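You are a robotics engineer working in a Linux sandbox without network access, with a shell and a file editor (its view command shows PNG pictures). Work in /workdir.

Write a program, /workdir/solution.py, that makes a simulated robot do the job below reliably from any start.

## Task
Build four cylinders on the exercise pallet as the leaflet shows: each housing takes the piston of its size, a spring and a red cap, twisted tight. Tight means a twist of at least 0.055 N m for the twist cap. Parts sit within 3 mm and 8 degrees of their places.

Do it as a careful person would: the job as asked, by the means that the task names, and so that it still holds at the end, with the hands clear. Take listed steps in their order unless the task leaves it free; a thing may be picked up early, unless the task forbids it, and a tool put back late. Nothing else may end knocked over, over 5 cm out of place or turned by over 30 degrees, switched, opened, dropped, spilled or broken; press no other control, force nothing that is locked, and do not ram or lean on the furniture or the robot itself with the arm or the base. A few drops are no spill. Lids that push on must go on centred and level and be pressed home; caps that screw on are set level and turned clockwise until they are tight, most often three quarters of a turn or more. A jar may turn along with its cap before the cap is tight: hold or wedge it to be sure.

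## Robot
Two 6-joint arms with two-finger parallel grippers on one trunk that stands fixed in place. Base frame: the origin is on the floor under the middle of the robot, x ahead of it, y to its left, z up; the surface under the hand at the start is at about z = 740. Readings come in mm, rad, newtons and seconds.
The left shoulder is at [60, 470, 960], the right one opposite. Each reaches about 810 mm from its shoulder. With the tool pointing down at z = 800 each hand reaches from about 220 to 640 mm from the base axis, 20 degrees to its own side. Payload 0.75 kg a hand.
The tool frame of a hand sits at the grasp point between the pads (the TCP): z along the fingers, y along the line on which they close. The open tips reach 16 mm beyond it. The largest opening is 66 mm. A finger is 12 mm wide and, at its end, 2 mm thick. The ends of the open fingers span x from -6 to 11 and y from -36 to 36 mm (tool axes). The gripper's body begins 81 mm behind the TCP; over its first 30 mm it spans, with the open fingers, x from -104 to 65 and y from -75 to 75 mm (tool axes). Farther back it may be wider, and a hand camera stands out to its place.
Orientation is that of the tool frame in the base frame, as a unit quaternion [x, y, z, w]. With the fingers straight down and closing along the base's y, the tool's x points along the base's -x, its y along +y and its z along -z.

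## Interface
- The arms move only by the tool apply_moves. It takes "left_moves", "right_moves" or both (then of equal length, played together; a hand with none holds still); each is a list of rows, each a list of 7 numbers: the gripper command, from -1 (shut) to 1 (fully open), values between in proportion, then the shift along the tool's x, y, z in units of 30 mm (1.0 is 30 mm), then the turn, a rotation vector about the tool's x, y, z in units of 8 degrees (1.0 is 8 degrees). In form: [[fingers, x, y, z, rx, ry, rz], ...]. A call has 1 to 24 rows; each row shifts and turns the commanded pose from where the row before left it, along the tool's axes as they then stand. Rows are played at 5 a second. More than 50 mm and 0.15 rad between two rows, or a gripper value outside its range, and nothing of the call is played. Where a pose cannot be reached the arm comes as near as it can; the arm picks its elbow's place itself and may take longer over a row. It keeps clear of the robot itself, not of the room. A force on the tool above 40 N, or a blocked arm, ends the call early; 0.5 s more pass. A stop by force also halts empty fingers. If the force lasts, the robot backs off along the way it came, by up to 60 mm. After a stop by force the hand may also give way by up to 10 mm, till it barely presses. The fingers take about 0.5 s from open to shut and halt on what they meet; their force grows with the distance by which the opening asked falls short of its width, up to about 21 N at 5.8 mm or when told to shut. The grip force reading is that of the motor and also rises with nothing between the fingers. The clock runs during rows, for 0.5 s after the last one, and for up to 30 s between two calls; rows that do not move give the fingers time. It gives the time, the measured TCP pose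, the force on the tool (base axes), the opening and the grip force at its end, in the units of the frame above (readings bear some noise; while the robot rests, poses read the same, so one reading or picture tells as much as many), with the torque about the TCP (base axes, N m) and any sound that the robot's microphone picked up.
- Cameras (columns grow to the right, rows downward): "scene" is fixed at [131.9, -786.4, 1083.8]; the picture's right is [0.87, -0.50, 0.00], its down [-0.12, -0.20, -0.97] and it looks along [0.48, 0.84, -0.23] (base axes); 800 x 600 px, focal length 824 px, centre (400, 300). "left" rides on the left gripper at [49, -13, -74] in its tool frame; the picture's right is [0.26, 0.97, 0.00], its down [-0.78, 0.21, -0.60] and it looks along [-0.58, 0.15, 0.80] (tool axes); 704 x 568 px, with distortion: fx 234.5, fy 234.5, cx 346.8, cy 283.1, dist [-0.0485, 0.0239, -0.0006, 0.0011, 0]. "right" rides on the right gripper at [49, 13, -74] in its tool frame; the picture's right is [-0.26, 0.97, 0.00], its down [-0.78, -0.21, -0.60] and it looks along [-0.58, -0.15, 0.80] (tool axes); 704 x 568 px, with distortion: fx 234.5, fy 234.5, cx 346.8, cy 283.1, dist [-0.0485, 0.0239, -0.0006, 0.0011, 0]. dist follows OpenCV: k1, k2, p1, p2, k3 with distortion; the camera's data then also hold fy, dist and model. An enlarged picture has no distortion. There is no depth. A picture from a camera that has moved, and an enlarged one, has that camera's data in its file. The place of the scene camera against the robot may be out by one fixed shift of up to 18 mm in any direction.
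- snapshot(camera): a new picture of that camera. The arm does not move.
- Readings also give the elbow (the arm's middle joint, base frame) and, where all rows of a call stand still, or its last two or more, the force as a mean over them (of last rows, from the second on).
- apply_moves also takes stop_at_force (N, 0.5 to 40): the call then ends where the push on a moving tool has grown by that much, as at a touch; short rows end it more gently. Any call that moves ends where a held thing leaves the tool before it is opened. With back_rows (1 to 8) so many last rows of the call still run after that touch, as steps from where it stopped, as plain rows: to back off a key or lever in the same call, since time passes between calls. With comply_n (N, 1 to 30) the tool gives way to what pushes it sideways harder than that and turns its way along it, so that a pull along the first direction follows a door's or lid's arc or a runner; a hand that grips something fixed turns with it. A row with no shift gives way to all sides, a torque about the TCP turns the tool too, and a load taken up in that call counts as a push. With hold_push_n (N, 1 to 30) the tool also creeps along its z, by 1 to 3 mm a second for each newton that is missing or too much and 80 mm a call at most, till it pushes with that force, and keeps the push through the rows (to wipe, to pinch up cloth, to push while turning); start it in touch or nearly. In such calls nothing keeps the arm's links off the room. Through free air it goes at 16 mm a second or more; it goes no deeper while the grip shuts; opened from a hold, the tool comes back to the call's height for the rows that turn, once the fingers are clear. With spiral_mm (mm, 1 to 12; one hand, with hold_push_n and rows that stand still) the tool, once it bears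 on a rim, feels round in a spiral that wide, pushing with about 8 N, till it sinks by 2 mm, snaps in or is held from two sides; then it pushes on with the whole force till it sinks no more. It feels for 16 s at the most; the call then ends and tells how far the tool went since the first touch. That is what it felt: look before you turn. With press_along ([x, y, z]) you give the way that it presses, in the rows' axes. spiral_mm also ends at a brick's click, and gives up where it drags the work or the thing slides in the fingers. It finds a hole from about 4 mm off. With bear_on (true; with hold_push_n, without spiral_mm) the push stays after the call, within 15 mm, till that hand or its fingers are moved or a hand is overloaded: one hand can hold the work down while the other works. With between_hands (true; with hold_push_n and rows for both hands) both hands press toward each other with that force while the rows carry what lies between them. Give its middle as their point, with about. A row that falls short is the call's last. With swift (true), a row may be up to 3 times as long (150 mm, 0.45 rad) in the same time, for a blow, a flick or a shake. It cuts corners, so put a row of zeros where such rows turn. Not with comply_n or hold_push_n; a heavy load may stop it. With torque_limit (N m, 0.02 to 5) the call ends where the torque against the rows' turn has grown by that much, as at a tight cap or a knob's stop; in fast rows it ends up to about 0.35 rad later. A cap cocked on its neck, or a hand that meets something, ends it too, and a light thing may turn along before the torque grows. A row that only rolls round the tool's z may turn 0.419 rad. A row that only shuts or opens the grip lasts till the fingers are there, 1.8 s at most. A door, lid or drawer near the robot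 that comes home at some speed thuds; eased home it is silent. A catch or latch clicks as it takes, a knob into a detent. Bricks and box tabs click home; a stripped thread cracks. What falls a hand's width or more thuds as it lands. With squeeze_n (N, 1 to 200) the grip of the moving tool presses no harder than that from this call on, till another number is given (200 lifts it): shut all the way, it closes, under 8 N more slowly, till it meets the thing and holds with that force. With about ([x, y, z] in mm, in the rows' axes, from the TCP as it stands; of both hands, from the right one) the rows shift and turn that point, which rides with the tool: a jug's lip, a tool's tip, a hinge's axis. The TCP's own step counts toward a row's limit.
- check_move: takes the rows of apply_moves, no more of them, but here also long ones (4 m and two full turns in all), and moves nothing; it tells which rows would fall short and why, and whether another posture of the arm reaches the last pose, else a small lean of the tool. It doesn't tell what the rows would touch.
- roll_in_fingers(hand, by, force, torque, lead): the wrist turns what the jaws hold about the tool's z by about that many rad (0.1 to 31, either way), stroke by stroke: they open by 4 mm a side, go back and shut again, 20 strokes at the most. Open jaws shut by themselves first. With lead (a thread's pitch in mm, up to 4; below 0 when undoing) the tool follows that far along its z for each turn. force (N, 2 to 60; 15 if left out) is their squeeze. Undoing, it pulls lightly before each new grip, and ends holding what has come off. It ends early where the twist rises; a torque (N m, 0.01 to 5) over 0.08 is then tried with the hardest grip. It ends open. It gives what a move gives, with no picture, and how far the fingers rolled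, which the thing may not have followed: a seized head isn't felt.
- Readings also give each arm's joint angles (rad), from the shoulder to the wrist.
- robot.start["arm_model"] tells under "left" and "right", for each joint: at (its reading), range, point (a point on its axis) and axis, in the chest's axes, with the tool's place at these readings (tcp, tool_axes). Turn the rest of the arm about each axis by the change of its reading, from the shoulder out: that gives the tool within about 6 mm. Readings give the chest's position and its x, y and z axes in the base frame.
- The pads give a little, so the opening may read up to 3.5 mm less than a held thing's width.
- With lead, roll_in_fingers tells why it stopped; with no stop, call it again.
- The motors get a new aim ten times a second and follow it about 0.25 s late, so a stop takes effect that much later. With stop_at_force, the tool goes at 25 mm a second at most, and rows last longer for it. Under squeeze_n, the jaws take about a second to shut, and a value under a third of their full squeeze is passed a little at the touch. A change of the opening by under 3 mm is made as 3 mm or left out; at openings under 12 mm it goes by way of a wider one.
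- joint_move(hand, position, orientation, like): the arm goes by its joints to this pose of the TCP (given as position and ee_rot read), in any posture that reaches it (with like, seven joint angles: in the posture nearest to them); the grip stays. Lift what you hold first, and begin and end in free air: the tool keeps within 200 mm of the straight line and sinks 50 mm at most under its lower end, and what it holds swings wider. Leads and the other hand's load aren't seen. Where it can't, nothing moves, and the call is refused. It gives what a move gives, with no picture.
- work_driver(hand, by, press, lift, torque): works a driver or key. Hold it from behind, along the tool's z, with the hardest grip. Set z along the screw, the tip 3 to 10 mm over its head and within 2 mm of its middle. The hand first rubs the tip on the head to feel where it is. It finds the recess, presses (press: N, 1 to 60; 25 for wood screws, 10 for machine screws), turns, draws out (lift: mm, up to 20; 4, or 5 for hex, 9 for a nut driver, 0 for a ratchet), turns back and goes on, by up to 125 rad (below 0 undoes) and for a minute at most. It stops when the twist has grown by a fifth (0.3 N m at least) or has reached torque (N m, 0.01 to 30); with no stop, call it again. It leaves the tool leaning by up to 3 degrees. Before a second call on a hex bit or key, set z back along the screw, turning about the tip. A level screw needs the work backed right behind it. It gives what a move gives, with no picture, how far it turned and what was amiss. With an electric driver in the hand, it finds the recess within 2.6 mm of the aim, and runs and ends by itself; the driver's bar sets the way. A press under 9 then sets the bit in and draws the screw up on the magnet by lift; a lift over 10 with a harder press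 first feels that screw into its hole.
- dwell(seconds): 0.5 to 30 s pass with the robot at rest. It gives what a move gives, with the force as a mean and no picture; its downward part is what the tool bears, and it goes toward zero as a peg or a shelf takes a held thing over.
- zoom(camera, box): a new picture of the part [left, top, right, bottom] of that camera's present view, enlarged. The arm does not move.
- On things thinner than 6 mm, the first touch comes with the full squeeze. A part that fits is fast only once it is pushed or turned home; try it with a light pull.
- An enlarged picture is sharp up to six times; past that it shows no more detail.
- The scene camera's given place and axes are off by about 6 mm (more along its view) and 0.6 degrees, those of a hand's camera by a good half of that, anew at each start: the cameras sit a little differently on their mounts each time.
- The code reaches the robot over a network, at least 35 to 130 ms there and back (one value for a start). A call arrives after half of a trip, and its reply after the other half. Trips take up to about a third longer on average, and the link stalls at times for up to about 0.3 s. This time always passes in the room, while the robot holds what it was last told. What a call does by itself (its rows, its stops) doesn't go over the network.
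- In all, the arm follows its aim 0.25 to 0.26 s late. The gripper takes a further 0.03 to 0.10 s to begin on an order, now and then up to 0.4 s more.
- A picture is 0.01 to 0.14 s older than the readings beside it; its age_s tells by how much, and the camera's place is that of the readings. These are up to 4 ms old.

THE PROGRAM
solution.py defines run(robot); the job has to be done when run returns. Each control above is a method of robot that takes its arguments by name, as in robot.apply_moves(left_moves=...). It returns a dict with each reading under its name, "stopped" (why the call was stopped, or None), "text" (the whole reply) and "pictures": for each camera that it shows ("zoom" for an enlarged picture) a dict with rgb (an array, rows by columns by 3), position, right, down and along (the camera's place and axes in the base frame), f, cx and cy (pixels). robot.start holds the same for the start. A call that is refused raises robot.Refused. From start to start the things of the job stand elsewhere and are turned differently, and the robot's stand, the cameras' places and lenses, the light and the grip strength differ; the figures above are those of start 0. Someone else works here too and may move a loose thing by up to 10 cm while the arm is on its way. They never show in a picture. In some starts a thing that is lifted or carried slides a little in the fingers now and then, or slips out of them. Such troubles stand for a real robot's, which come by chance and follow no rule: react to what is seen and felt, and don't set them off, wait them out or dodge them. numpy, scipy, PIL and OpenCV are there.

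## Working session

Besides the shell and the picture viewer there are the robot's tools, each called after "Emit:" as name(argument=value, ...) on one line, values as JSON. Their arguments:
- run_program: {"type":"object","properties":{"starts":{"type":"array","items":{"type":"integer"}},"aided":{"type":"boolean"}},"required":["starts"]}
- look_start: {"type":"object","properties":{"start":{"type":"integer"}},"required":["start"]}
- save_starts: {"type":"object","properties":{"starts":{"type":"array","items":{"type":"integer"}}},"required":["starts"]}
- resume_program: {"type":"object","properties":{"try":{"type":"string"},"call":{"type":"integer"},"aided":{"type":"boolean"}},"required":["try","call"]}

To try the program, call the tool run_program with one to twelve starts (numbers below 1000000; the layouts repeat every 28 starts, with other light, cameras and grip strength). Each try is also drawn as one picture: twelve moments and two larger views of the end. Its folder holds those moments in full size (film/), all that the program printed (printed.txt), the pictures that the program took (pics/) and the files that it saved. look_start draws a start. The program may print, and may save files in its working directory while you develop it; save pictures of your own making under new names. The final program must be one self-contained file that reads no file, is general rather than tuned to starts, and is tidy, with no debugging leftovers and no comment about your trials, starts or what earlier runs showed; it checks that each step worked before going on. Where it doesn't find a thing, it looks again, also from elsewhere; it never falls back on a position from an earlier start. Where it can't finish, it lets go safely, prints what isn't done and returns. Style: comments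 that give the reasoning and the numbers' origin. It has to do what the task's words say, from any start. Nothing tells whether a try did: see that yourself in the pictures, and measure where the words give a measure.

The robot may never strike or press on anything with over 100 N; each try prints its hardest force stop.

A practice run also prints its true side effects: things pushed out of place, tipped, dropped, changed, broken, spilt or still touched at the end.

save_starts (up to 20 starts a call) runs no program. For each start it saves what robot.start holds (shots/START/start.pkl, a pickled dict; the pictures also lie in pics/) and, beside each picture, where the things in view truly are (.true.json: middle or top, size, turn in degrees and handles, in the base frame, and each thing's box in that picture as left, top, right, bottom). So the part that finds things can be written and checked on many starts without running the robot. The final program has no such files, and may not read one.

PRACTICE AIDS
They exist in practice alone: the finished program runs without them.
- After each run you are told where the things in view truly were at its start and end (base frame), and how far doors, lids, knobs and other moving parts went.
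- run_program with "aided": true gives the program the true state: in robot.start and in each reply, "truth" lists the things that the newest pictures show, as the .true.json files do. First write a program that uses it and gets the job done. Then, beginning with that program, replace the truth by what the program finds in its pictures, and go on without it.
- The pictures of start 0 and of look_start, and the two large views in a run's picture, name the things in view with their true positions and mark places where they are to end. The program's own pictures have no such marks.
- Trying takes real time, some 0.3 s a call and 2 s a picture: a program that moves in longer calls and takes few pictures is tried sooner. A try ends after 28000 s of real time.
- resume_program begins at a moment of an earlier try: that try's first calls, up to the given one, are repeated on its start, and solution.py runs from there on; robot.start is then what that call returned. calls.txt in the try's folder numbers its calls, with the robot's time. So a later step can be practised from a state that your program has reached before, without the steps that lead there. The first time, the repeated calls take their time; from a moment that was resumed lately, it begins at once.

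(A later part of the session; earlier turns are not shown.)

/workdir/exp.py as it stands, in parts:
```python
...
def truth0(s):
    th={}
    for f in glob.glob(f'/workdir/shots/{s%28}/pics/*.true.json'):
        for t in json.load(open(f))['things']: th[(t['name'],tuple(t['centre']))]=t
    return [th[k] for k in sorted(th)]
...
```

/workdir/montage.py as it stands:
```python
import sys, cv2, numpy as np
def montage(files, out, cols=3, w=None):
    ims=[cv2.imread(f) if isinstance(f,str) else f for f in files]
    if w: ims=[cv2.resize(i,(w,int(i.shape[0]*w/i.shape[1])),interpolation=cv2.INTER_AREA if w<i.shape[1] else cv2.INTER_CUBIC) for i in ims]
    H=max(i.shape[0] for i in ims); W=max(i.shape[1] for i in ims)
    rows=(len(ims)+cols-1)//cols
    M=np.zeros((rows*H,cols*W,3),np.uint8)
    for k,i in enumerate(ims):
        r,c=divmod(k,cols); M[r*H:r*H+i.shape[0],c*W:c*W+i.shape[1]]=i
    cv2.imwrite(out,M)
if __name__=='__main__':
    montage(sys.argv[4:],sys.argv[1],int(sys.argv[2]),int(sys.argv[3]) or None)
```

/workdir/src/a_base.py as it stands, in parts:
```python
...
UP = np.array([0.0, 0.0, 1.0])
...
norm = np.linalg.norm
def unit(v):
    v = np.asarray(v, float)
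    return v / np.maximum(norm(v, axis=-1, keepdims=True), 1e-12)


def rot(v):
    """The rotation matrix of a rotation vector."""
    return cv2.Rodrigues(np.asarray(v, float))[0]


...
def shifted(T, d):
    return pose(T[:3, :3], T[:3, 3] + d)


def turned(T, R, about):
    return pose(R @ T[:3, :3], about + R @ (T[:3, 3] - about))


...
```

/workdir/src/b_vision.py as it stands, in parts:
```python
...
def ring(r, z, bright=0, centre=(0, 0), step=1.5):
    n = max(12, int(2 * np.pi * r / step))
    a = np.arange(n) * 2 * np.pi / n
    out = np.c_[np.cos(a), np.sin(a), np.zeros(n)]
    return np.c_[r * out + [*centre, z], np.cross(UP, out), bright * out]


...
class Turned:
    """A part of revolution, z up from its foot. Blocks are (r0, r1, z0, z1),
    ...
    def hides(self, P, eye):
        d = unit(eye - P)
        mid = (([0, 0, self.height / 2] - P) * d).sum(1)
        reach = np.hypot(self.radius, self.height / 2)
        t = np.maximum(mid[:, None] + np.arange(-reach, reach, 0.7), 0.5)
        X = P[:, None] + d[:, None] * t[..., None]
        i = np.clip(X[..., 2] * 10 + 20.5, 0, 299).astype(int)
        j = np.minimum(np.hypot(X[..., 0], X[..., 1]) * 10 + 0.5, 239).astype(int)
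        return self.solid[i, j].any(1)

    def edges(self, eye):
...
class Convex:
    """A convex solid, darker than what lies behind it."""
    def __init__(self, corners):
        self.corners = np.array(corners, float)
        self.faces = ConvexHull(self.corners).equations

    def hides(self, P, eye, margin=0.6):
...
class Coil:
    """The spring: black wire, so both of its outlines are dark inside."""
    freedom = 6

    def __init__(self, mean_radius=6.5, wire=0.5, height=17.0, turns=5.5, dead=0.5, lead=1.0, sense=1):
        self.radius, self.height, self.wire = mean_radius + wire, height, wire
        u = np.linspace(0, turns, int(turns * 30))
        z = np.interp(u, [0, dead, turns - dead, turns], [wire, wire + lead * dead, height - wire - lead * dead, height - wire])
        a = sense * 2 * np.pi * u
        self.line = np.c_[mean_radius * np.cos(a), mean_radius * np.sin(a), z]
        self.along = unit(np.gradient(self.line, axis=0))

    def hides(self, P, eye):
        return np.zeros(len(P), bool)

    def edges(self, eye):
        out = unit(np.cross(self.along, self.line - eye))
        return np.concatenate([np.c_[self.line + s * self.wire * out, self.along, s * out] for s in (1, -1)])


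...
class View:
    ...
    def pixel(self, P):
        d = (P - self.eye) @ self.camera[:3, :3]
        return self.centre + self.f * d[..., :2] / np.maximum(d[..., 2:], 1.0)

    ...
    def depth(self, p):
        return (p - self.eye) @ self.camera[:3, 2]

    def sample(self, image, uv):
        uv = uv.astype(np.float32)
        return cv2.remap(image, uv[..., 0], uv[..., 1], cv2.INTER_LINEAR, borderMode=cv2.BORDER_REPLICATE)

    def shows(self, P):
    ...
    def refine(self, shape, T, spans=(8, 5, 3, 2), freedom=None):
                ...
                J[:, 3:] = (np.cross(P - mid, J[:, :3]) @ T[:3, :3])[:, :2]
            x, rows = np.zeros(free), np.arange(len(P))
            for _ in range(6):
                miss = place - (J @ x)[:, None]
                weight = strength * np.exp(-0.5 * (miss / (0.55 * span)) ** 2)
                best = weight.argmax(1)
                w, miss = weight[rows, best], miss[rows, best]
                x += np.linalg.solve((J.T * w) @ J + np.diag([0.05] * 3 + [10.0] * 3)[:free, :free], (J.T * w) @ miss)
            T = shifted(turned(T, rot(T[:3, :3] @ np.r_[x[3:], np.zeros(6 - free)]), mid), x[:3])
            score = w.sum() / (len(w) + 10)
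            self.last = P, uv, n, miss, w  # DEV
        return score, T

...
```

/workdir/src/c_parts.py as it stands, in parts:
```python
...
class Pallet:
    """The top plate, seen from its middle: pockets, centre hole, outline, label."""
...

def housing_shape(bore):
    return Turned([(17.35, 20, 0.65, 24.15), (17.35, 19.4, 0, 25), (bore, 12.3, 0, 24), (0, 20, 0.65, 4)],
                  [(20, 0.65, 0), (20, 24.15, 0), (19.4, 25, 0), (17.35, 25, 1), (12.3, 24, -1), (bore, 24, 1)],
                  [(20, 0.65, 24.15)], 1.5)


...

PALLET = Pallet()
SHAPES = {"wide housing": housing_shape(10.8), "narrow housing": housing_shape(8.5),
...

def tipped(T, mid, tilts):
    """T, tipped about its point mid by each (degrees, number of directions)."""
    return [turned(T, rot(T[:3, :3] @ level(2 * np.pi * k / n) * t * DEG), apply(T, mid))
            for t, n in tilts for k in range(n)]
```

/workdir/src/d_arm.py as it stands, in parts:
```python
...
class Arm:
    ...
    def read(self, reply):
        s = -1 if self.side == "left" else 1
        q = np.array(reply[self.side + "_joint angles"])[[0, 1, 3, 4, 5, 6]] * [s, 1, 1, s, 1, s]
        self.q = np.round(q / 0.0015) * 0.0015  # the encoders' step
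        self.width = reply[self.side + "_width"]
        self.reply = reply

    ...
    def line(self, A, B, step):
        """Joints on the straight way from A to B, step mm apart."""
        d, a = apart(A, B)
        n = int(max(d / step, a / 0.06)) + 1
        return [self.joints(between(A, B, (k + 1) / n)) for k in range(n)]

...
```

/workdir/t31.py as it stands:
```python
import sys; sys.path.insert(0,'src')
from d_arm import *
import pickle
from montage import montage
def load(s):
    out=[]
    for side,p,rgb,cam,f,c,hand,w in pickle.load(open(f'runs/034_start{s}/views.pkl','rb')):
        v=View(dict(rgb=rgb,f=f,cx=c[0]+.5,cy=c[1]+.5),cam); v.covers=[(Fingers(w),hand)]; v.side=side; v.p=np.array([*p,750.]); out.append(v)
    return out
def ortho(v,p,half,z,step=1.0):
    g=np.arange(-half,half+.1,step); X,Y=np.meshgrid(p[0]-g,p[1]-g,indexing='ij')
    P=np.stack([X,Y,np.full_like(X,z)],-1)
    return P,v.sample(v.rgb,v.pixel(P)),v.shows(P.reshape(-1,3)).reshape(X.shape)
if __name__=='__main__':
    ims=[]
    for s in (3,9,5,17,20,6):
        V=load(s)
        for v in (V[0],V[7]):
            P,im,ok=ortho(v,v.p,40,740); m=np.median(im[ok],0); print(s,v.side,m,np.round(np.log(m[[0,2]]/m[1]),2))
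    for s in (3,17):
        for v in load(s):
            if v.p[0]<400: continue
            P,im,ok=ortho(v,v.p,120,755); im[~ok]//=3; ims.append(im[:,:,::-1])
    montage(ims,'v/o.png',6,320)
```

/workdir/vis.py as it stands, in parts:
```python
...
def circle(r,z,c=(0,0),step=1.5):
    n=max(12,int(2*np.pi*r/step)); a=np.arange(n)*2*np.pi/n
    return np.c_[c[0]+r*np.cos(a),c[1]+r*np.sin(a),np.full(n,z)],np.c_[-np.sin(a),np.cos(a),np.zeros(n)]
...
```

View /workdir/v/o.png

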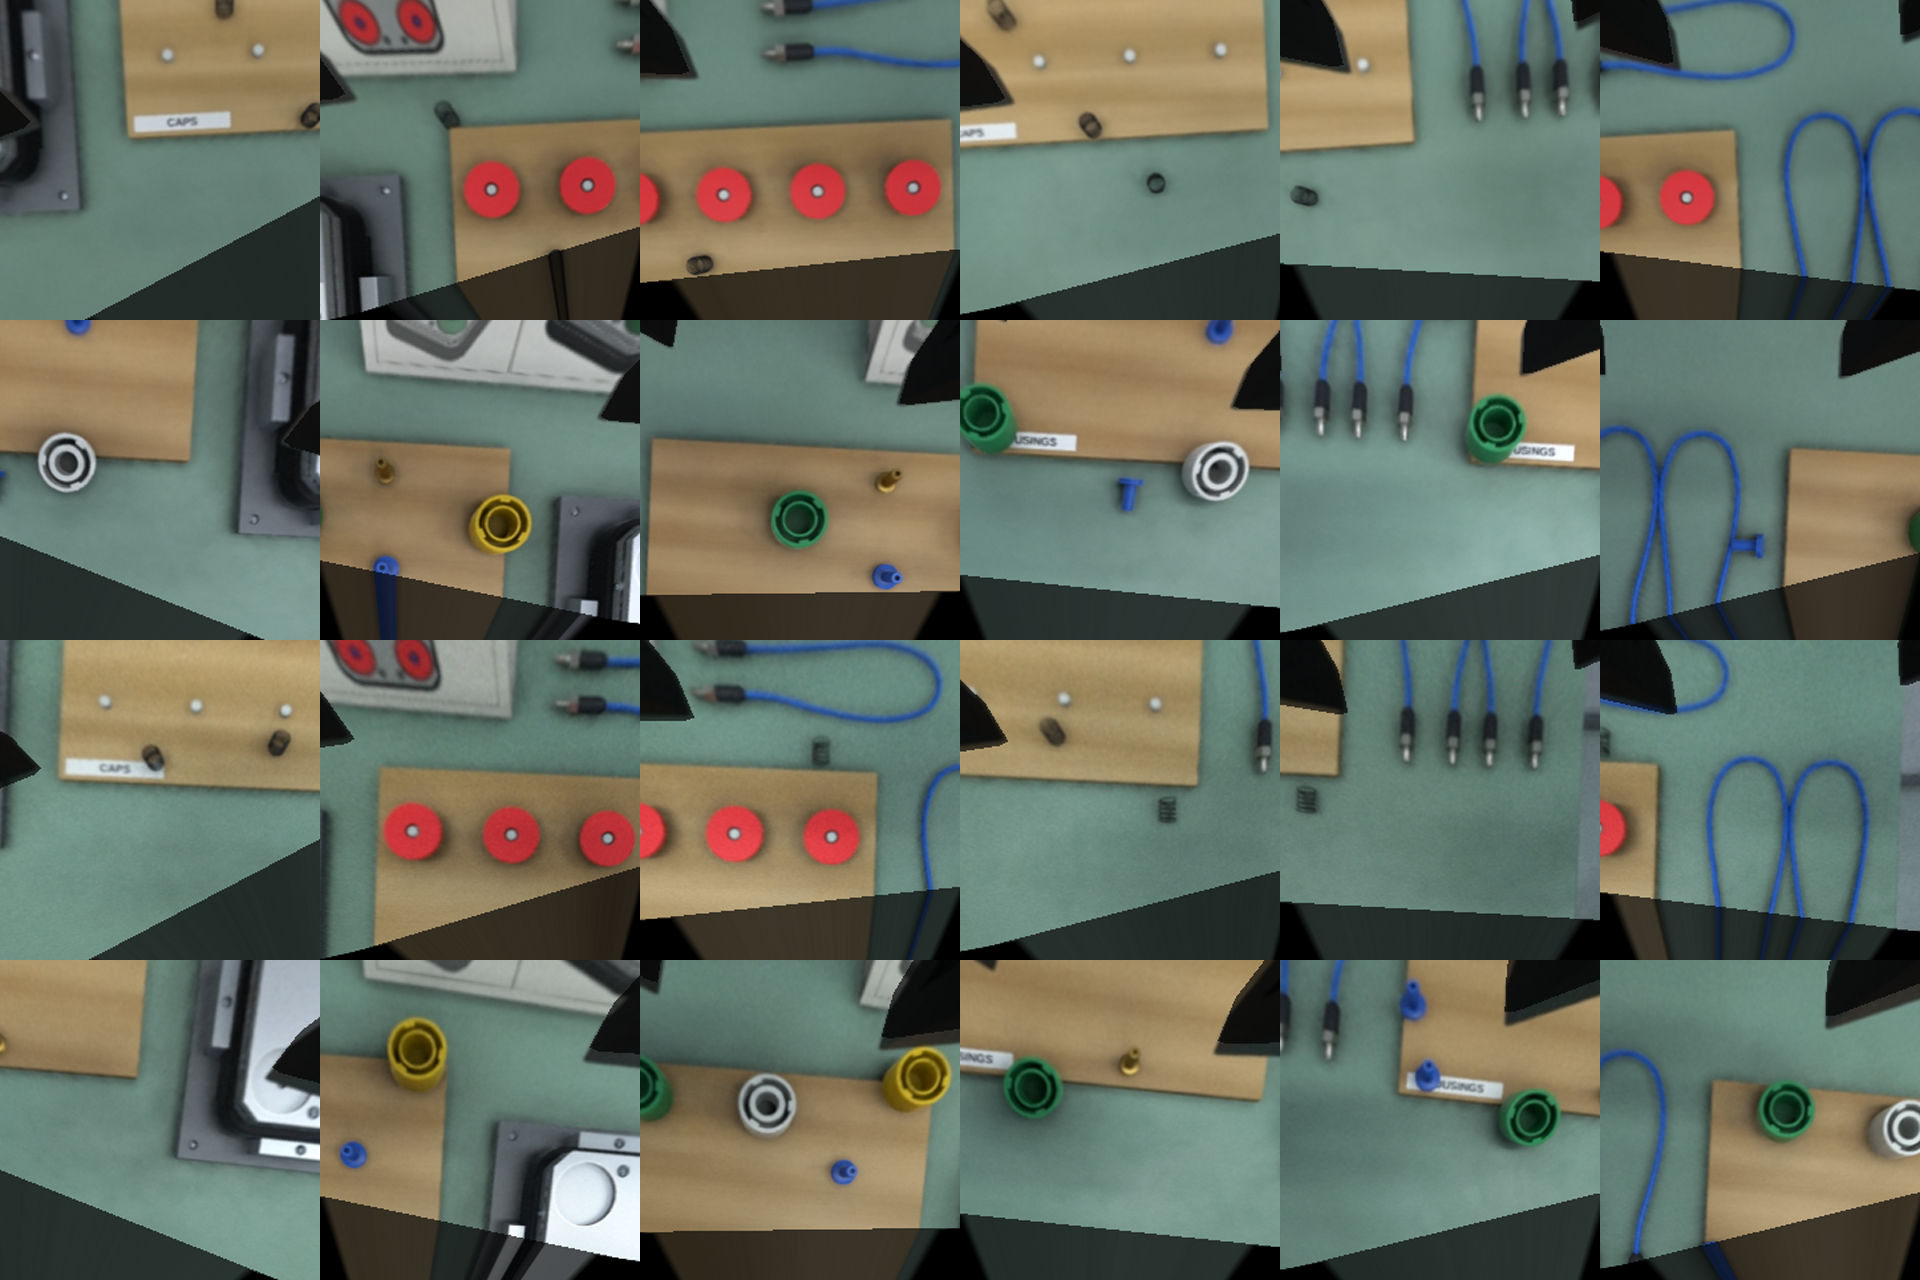

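```bash
cd /workdir && cat > t32.py <<'E'
from t31 import *
import json,glob
def truth0(s):
    th={}
    for f in glob.glob(f'/workdir/shots/{s%28}/pics/*.true.json'):
        for t in json.load(open(f))['things']: th[(t['name'],tuple(t['centre']))]=t
    return [th[k] for k in sorted(th)]
def feat(im,tab):
    l=np.log((im.astype(np.float32)+6)/(tab+6)); return np.stack([l[...,0]-l[...,1],l[...,2]-l[...,1],l.mean(-1)],-1)
if __name__=='__main__':
    from scipy.cluster.vq import kmeans2
    F=[]
    for s in (3,9,5,17,20,6):
        V=load(s); tab={}
        for v in (V[0],V[7]):
            P,im,ok=ortho(v,v.p,40,740); tab[v.side]=np.median(im[ok],0)
        for v in V:
            if v.p[0]<400: continue
            P,im,ok=ortho(v,v.p,100,755); ok&=P[...,0]<700; F.append(feat(im,tab[v.side])[ok])
    F=np.concatenate(F)
    H=np.histogram2d(F[:,1],F[:,0],bins=(400,400),range=((-2.6,1.4),(-2,2)))[0]
    im=cv2.applyColorMap((np.log1p(H)/np.log1p(H.max())*255).astype(np.uint8),cv2.COLORMAP_TURBO); im=cv2.resize(im,None,fx=2,fy=2,interpolation=0)
    for a in np.arange(-2,2,.5): x=int((a+2)*200); cv2.line(im,(x,0),(x,800),(128,128,128)); cv2.putText(im,str(a),(x,12),0,.4,(255,255,255))
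    for b in np.arange(-2.5,1.4,.5): y=int((b+2.6)*200); cv2.line(im,(0,y),(800,y),(128,128,128)); cv2.putText(im,str(b),(0,y),0,.4,(255,255,255))
    cv2.imwrite('v/h.png',im)
E
python3 t32.py
```

```text
(no output)
```

View /workdir/v/h.png

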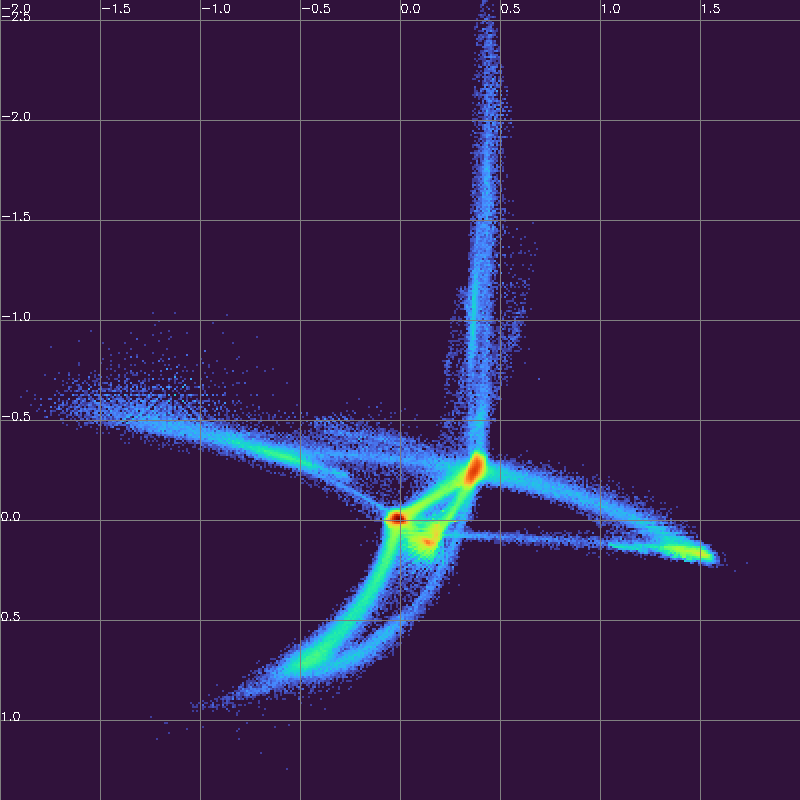

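```bash
cd /workdir && cp -r src old/src2 && python3 - <<'E'
import re
s=open('src/c_parts.py').read()
i=s.index('PALLET = Pallet()'); j=s.index('def tipped')
s=s[:i]+'''class Kind:
    """A kind of part. hull: cylinders (r, z0, z1) that enclose it. grip: the
    height on its axis at which the fingertips take it, and how far they reach
    past the axis. width: what the fingers read on it. tilts: the ways it can
    rest, as (degrees, number of directions). spot: the radius of the patch of
    colour that it makes from above. grain: the step in which it is sought."""

    def __init__(self, name, shape, hull, grip, width, tilts, spot, grain, squeeze=200):
        self.name, self.shape, self.hull, self.grip, self.width = name, shape, hull, grip, width
        self.tilts, self.spot, self.grain, self.squeeze = tilts, spot, grain, squeeze
        self.middle = UP * shape.height / 2
        self.skin = np.concatenate([ring(r, z, step=6)[:, :3] for r, z0, z1 in hull for z in (z0, z1)])
        self.bulk = Convex(self.skin + 1.5 * unit(self.skin - self.middle))


def housing(colour, bore):
    shape = Turned([(17.35, 20, 0.65, 24.15), (17.35, 19.4, 0, 25), (bore, 12.3, 0, 24), (0, 20, 0.65, 4)],
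                   [(20, 0.65, 0), (20, 24.15, 0), (19.4, 25, 0), (17.35, 25, 1), (12.3, 24, -1), (bore, 24, 1)],
                   [(20, 0.65, 24.15)], 1.5)
    return Kind(colour + " housing", shape, [(20, 0, 25)], (15, 2), 38.7, ((0, 1), (20, 8), (90, 12)), 18, 1.0)


def piston(colour, r):
    shape = Turned([(0, r, 0.5, 3.95), (0, 4.27, 0, 23.8), (0, 3.7, 0, 24.4)],
                   [(r, 0.5, 0), (r, 3.95, 0), (4.27, 23.8, 0), (1.9, 24.4, 1), (4.27, 3.95, 0)],
                   [(r, 0.5, 3.95), (4.27, 3.95, 23.8)], 0.9)
    return Kind(colour + " piston", shape, [(r, 0, 4), (4.3, 4, 24.4)], (18, 2), 7.5, ((0, 1), (27, 10), (102, 20)), 6, 0.7)


PALLET = Pallet()
GREEN, YELLOW, SILVER = housing("green", 10.8), housing("yellow", 10.8), housing("silver", 8.5)
BLUE, BRASS = piston("blue", 9.75), piston("brass", 7.8)
SPRING = Kind("black spring", Coil(), [(7, 0, 17.45)], (11.5, 2), 13.9, ((0, 1), (90, 18)), 6, 0.5, squeeze=8)
CAP = Kind("red cap", Turned([(4.9, 20, 4.4, 7.2), (5.2, 19.2, 4.4, 8), (4.9, 14, 0, 7.2)],
                             [(20, 4.4, 0), (20, 7.2, 0), (4.9, 7.4, 1)], [(20, 4.4, 7.2)], 1.5),
           [(20, 4.4, 8), (16, 0, 4.4)], (5, 0), 38.4, ((0, 1), (18, 6)), 18, 1.0)
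KINDS = GREEN, YELLOW, SILVER, CAP, BLUE, BRASS, SPRING  # the large ones first

# What the leaflet shows in each pocket, in the order of its steps. The far
# pockets come first, so that no hand has to reach over a part just set in.
LEAFLET = {"far left": (SILVER, BRASS, SPRING, CAP), "far right": (YELLOW, BLUE, SPRING, CAP),
           "near left": (GREEN, BLUE, SPRING, CAP), "near right": (GREEN, BLUE, SPRING, CAP)}


'''+s[j:]
i=s.index('def housing_shape'); j=s.index('class Kind')
s=s[:i]+s[j:]
open('src/c_parts.py','w').write(s)

s=open('src/b_vision.py').read()
s=s.replace('''    def __init__(self, mean_radius=6.5, wire=0.5, height=17.0, turns=5.5, dead=0.5, lead=1.0, sense=1):
        self.radius, self.height, self.wire = mean_radius + wire, height, wire
        u = np.linspace(0, turns, int(turns * 30))
        z = np.interp(u, [0, dead, turns - dead, turns], [wire, wire + lead * dead, height - wire - lead * dead, height - wire])
        a = sense * 2 * np.pi * u
        self.line = np.c_[mean_radius * np.cos(a), mean_radius * np.sin(a), z]
''','''    radius, height, wire = 7.0, 17.45, 0.45

    def __init__(self):
        turn = np.linspace(0, 5.47, 164)
        z = np.interp(turn, [0, 0.72, 4.75, 5.47], [0.45, 1.03, 16.42, 17.0])  # its ends are wound close
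        self.line = np.c_[6.55 * np.cos(2 * np.pi * turn), 6.55 * np.sin(2 * np.pi * turn), z]
''').replace('''    freedom = 6

    radius, height''','''    freedom = 6
    radius, height''')
s=s.replace('''        t = np.maximum(mid[:, None] + np.arange(-reach, reach, 0.7), 0.5)
        X = P[:, None] + d[:, None] * t[..., None]
''','''        hidden = norm(P + d * np.maximum(mid, 0)[:, None] - [0, 0, self.height / 2], axis=1) < reach
        t = np.maximum(mid[hidden, None] + np.arange(-reach, reach, 0.7), 0.5)
        X = P[hidden, None] + d[hidden, None] * t[..., None]
''').replace('''        return self.solid[i, j].any(1)
''','''        hidden[hidden] = self.solid[i, j].any(1)
        return hidden
''')
s=s.replace('''            T = shifted(turned(T, rot(T[:3, :3] @ np.r_[x[3:], np.zeros(6 - free)]), mid), x[:3])
''','''            x = np.r_[x, np.zeros(6 - free)]
            T = shifted(turned(T, rot(T[:3, :3] @ x[3:]), mid), x[:3])
''')
s=s.replace('''        self.faces = ConvexHull(self.corners).equations
''','''        self.faces = np.unique(ConvexHull(self.corners).equations.round(6), axis=0)
''')
open('src/b_vision.py','w').write(s)
E
cat > src/f_finding.py <<'E'
from e_room import *  # DEV
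# ---------------------------------------------------------------- finding parts


def disc(r):
    a = np.arange(-int(r), int(r) + 1)
    return (np.hypot(*np.meshgrid(a, a)) <= r).astype(np.uint8)


def mean_in(mask, r):
    return cv2.filter2D(mask.astype(np.float32), -1, disc(r) / disc(r).sum())


def colours(rgb, table):
    """Which pixels have which colour. Each is taken relative to the bare table,
    which cancels the camera's cast; the bounds lie in the gaps between the
    clusters that the things form in log(red/green) and log(blue/green)."""
    red, green, blue = np.moveaxis(np.log((rgb + 6.0) / (table + 6.0)), -1, 0)
    a, b, light = red - green, blue - green, (red + green + blue) / 3
    return {"green": (a < -0.3) & (b < -0.1), "blue": b > 0.38, "red": a > 0.85,
            "yellow": (b < -0.6) & (a > 0.1), "brass": (b < -0.48) & (a > 0.1),
            "silver": (abs(a - 0.19) < 0.12) & (abs(b - 0.07) < 0.13) & (light > -0.6),
            "table": (np.hypot(a, b) < 0.14) & (light > -0.9), "light": light}


class Ground:
    """A picture laid flat at the height of its middle, a cell to the mm."""

    def __init__(self, view, middle, half):
        steps = np.arange(-half, half + 1.0)
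        self.points = middle + np.stack(np.meshgrid(steps, steps, [0], indexing="ij"), -1)[:, :, 0]
        self.seen = view.shows(self.points.reshape(-1, 3)).reshape(len(steps), -1)
        blur = 0.3 * view.f / view.depth(middle)
        self.rgb = view.sample(cv2.GaussianBlur(view.rgb, (0, 0), blur), view.pixel(self.points))
        self.seen &= self.rgb.any(-1)  # the corners that undistorting leaves empty

    def spots(self, kind, table):
        """Patches of the kind's colour and size, the clearest first."""
        colour = colours(self.rgb, table)
        if kind is SPRING:  # the ground shows through it: it is only darker than what is round it
            light = colour["light"].astype(np.float32)
            mask = cv2.morphologyEx(light, cv2.MORPH_CLOSE, disc(11)) - light > 0.22
            mask &= mean_in(colour["blue"] | colour["green"] | colour["brass"] | colour["red"], 3) < 0.1
        else:
            mask = colour[kind.name.split()[0]]
        mask, r = mask & self.seen, kind.spot
        near, far = 1.3 * r + 6, 1.3 * r + 12
        around = (mean_in(mask, far) * far ** 2 - mean_in(mask, near) * near ** 2) / (far ** 2 - near ** 2)
        score = cv2.GaussianBlur(mean_in(mask, r) - 1.5 * around, (0, 0), 2)
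        peaks = (score == cv2.dilate(score, disc(r + 5))) & (score > 0.3) & (mean_in(self.seen, r + 4) > 0.97)
        self.score = score; self.peaks = score[peaks][np.argsort(-score[peaks])]  # DEV
        return self.points[peaks][np.argsort(-score[peaks])]

    def gaps(self, table):
        """For each cell, how far it is from the board or anything else on the table."""
        taken = (mean_in(self.seen & ~colours(self.rgb, table)["table"], 1.5) > 0.6).astype(np.uint8)
        return cv2.distanceTransform(1 - taken, cv2.DIST_L2, 3).clip(0, 30) - cv2.distanceTransform(taken, cv2.DIST_L2, 3).clip(0, 30)
E
cat > t33.py <<'E'
from t32 import *
from f_finding import *
import time
ims=[]
COL={'green':(0,255,0),'yellow':(0,255,255),'silver':(255,255,255),'red':(0,0,255),'blue':(255,128,0),'brass':(0,128,255),'black':(255,0,255)}
for s in map(int,sys.argv[1:]):
    V=load(s); tab={}
    for v in (V[0],V[7]):
        g=Ground(v,np.array([*v.p[:2],740]),40); tab[v.side]=np.median(g.rgb[g.seen],0)
    for v in V:
        if v.p[0]<400: continue
        t=time.time(); g=Ground(v,np.array([*v.p[:2],757]),120); im=cv2.resize(g.rgb[::-1,::-1,::-1],None,fx=1.35,fy=1.35)
        for k in KINDS:
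            for p,sc in zip(g.spots(k,tab[v.side]),g.peaks):
                u=tuple(((120-(p-v.p)[1::-1])*1.35).astype(int)); c=COL[k.name.split()[0]]
                cv2.circle(im,u,int(k.spot*1.35)+4,c,1); cv2.putText(im,'%d'%(sc*100),(u[0]+10,u[1]-10),0,.45,c)
        ims.append(im)
print(time.time()-t)
montage(ims,'v/o.png',6)
E
python3 t33.py 3 17
```

```text
0.14481592178344727
```

View /workdir/v/o.png

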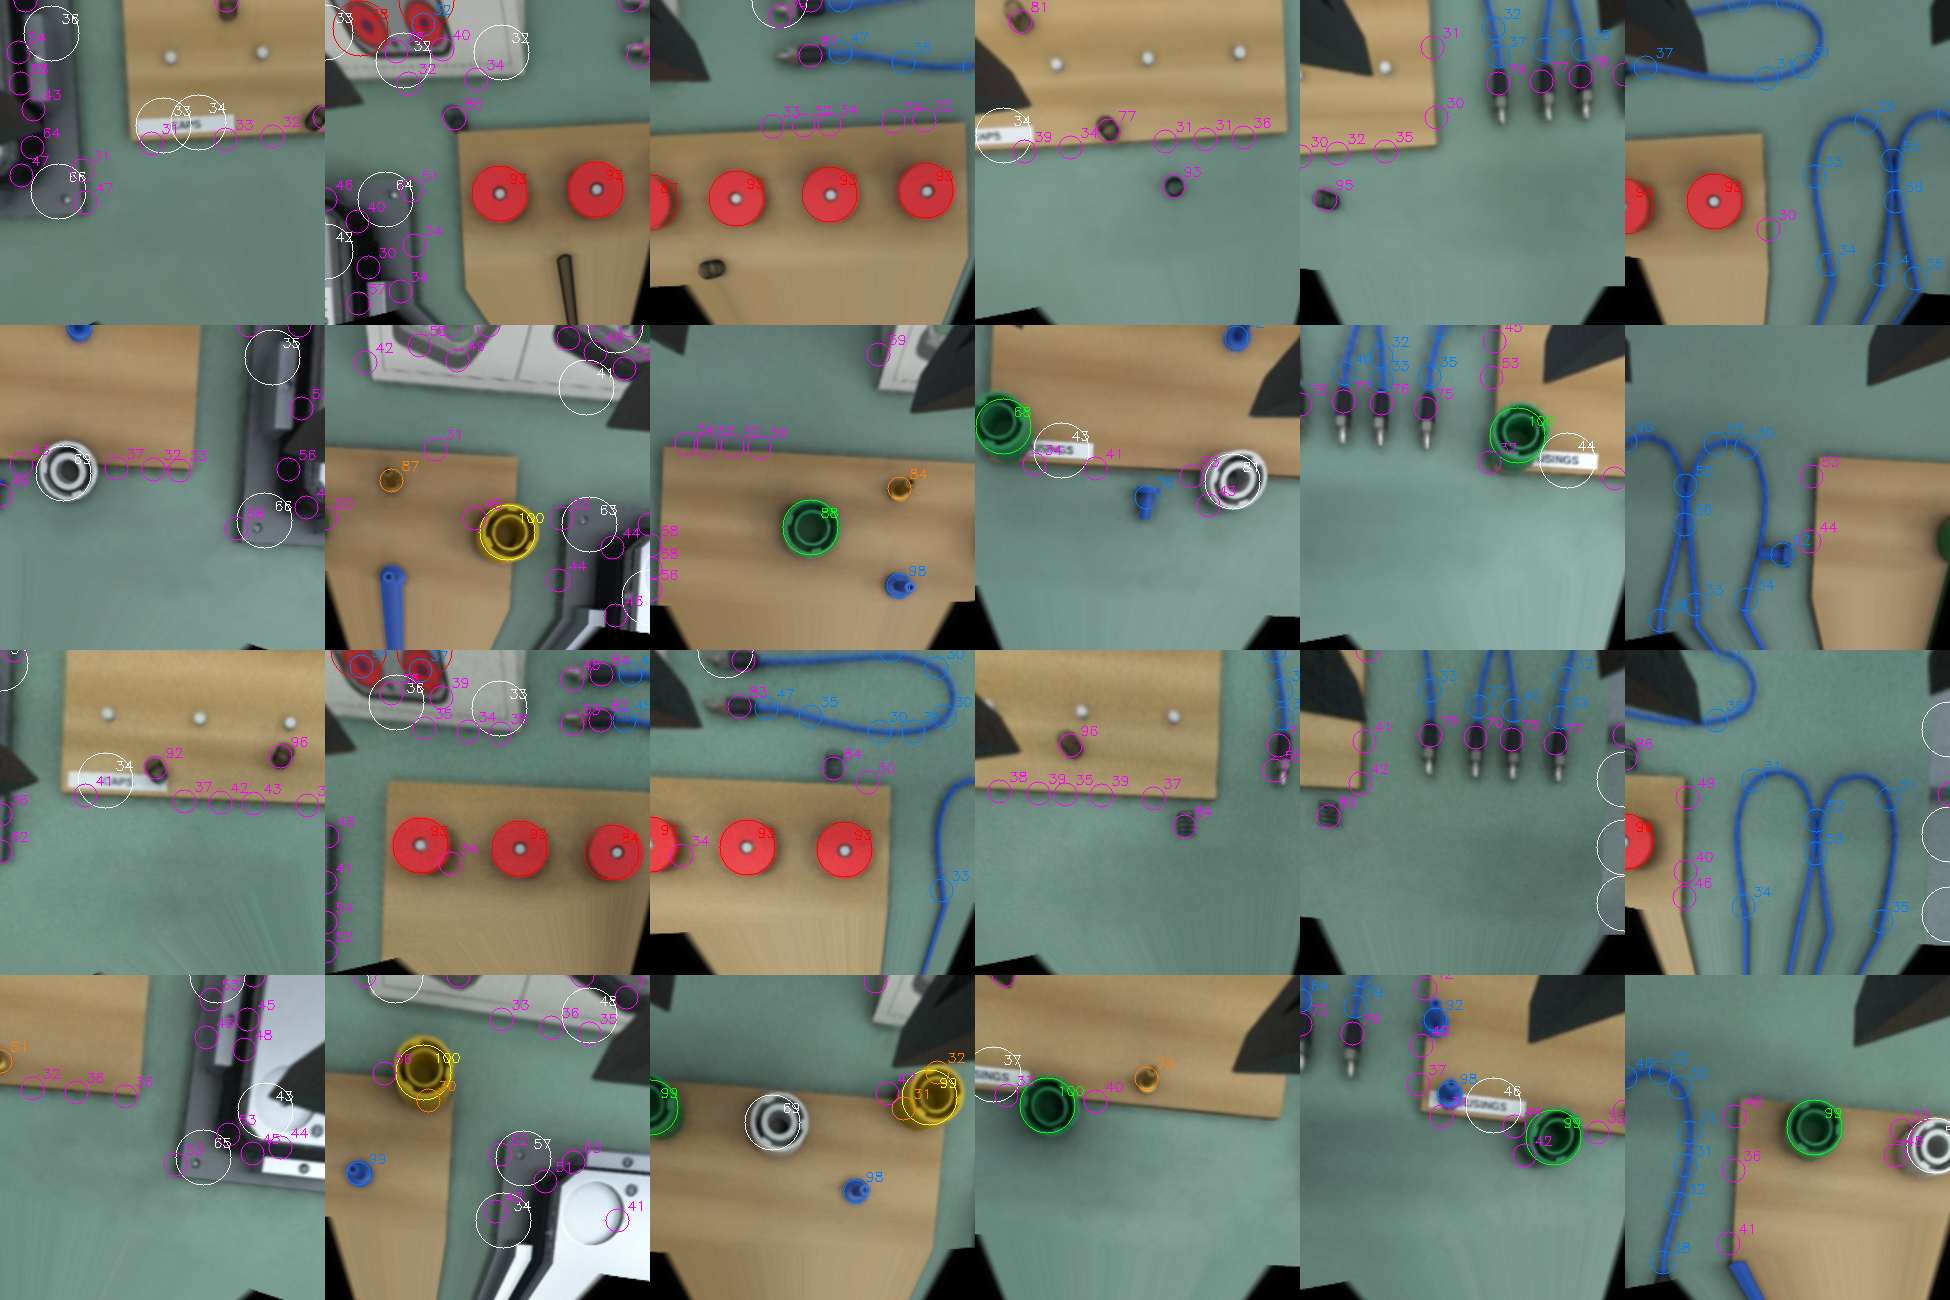

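```bash
cd /workdir && cat > t34.py <<'E'
from t32 import *
ims=[]
for s in (3,9,5,17,20,6):
    V=load(s); im=V[8].rgb[300:568,200:560][::-1,::-1,::-1]; ims.append(cv2.resize(im,None,fx=1.8,fy=1.8,interpolation=cv2.INTER_CUBIC))
montage(ims,'v/o.png',3)
E
python3 t34.py
```

```text
(no output)
```

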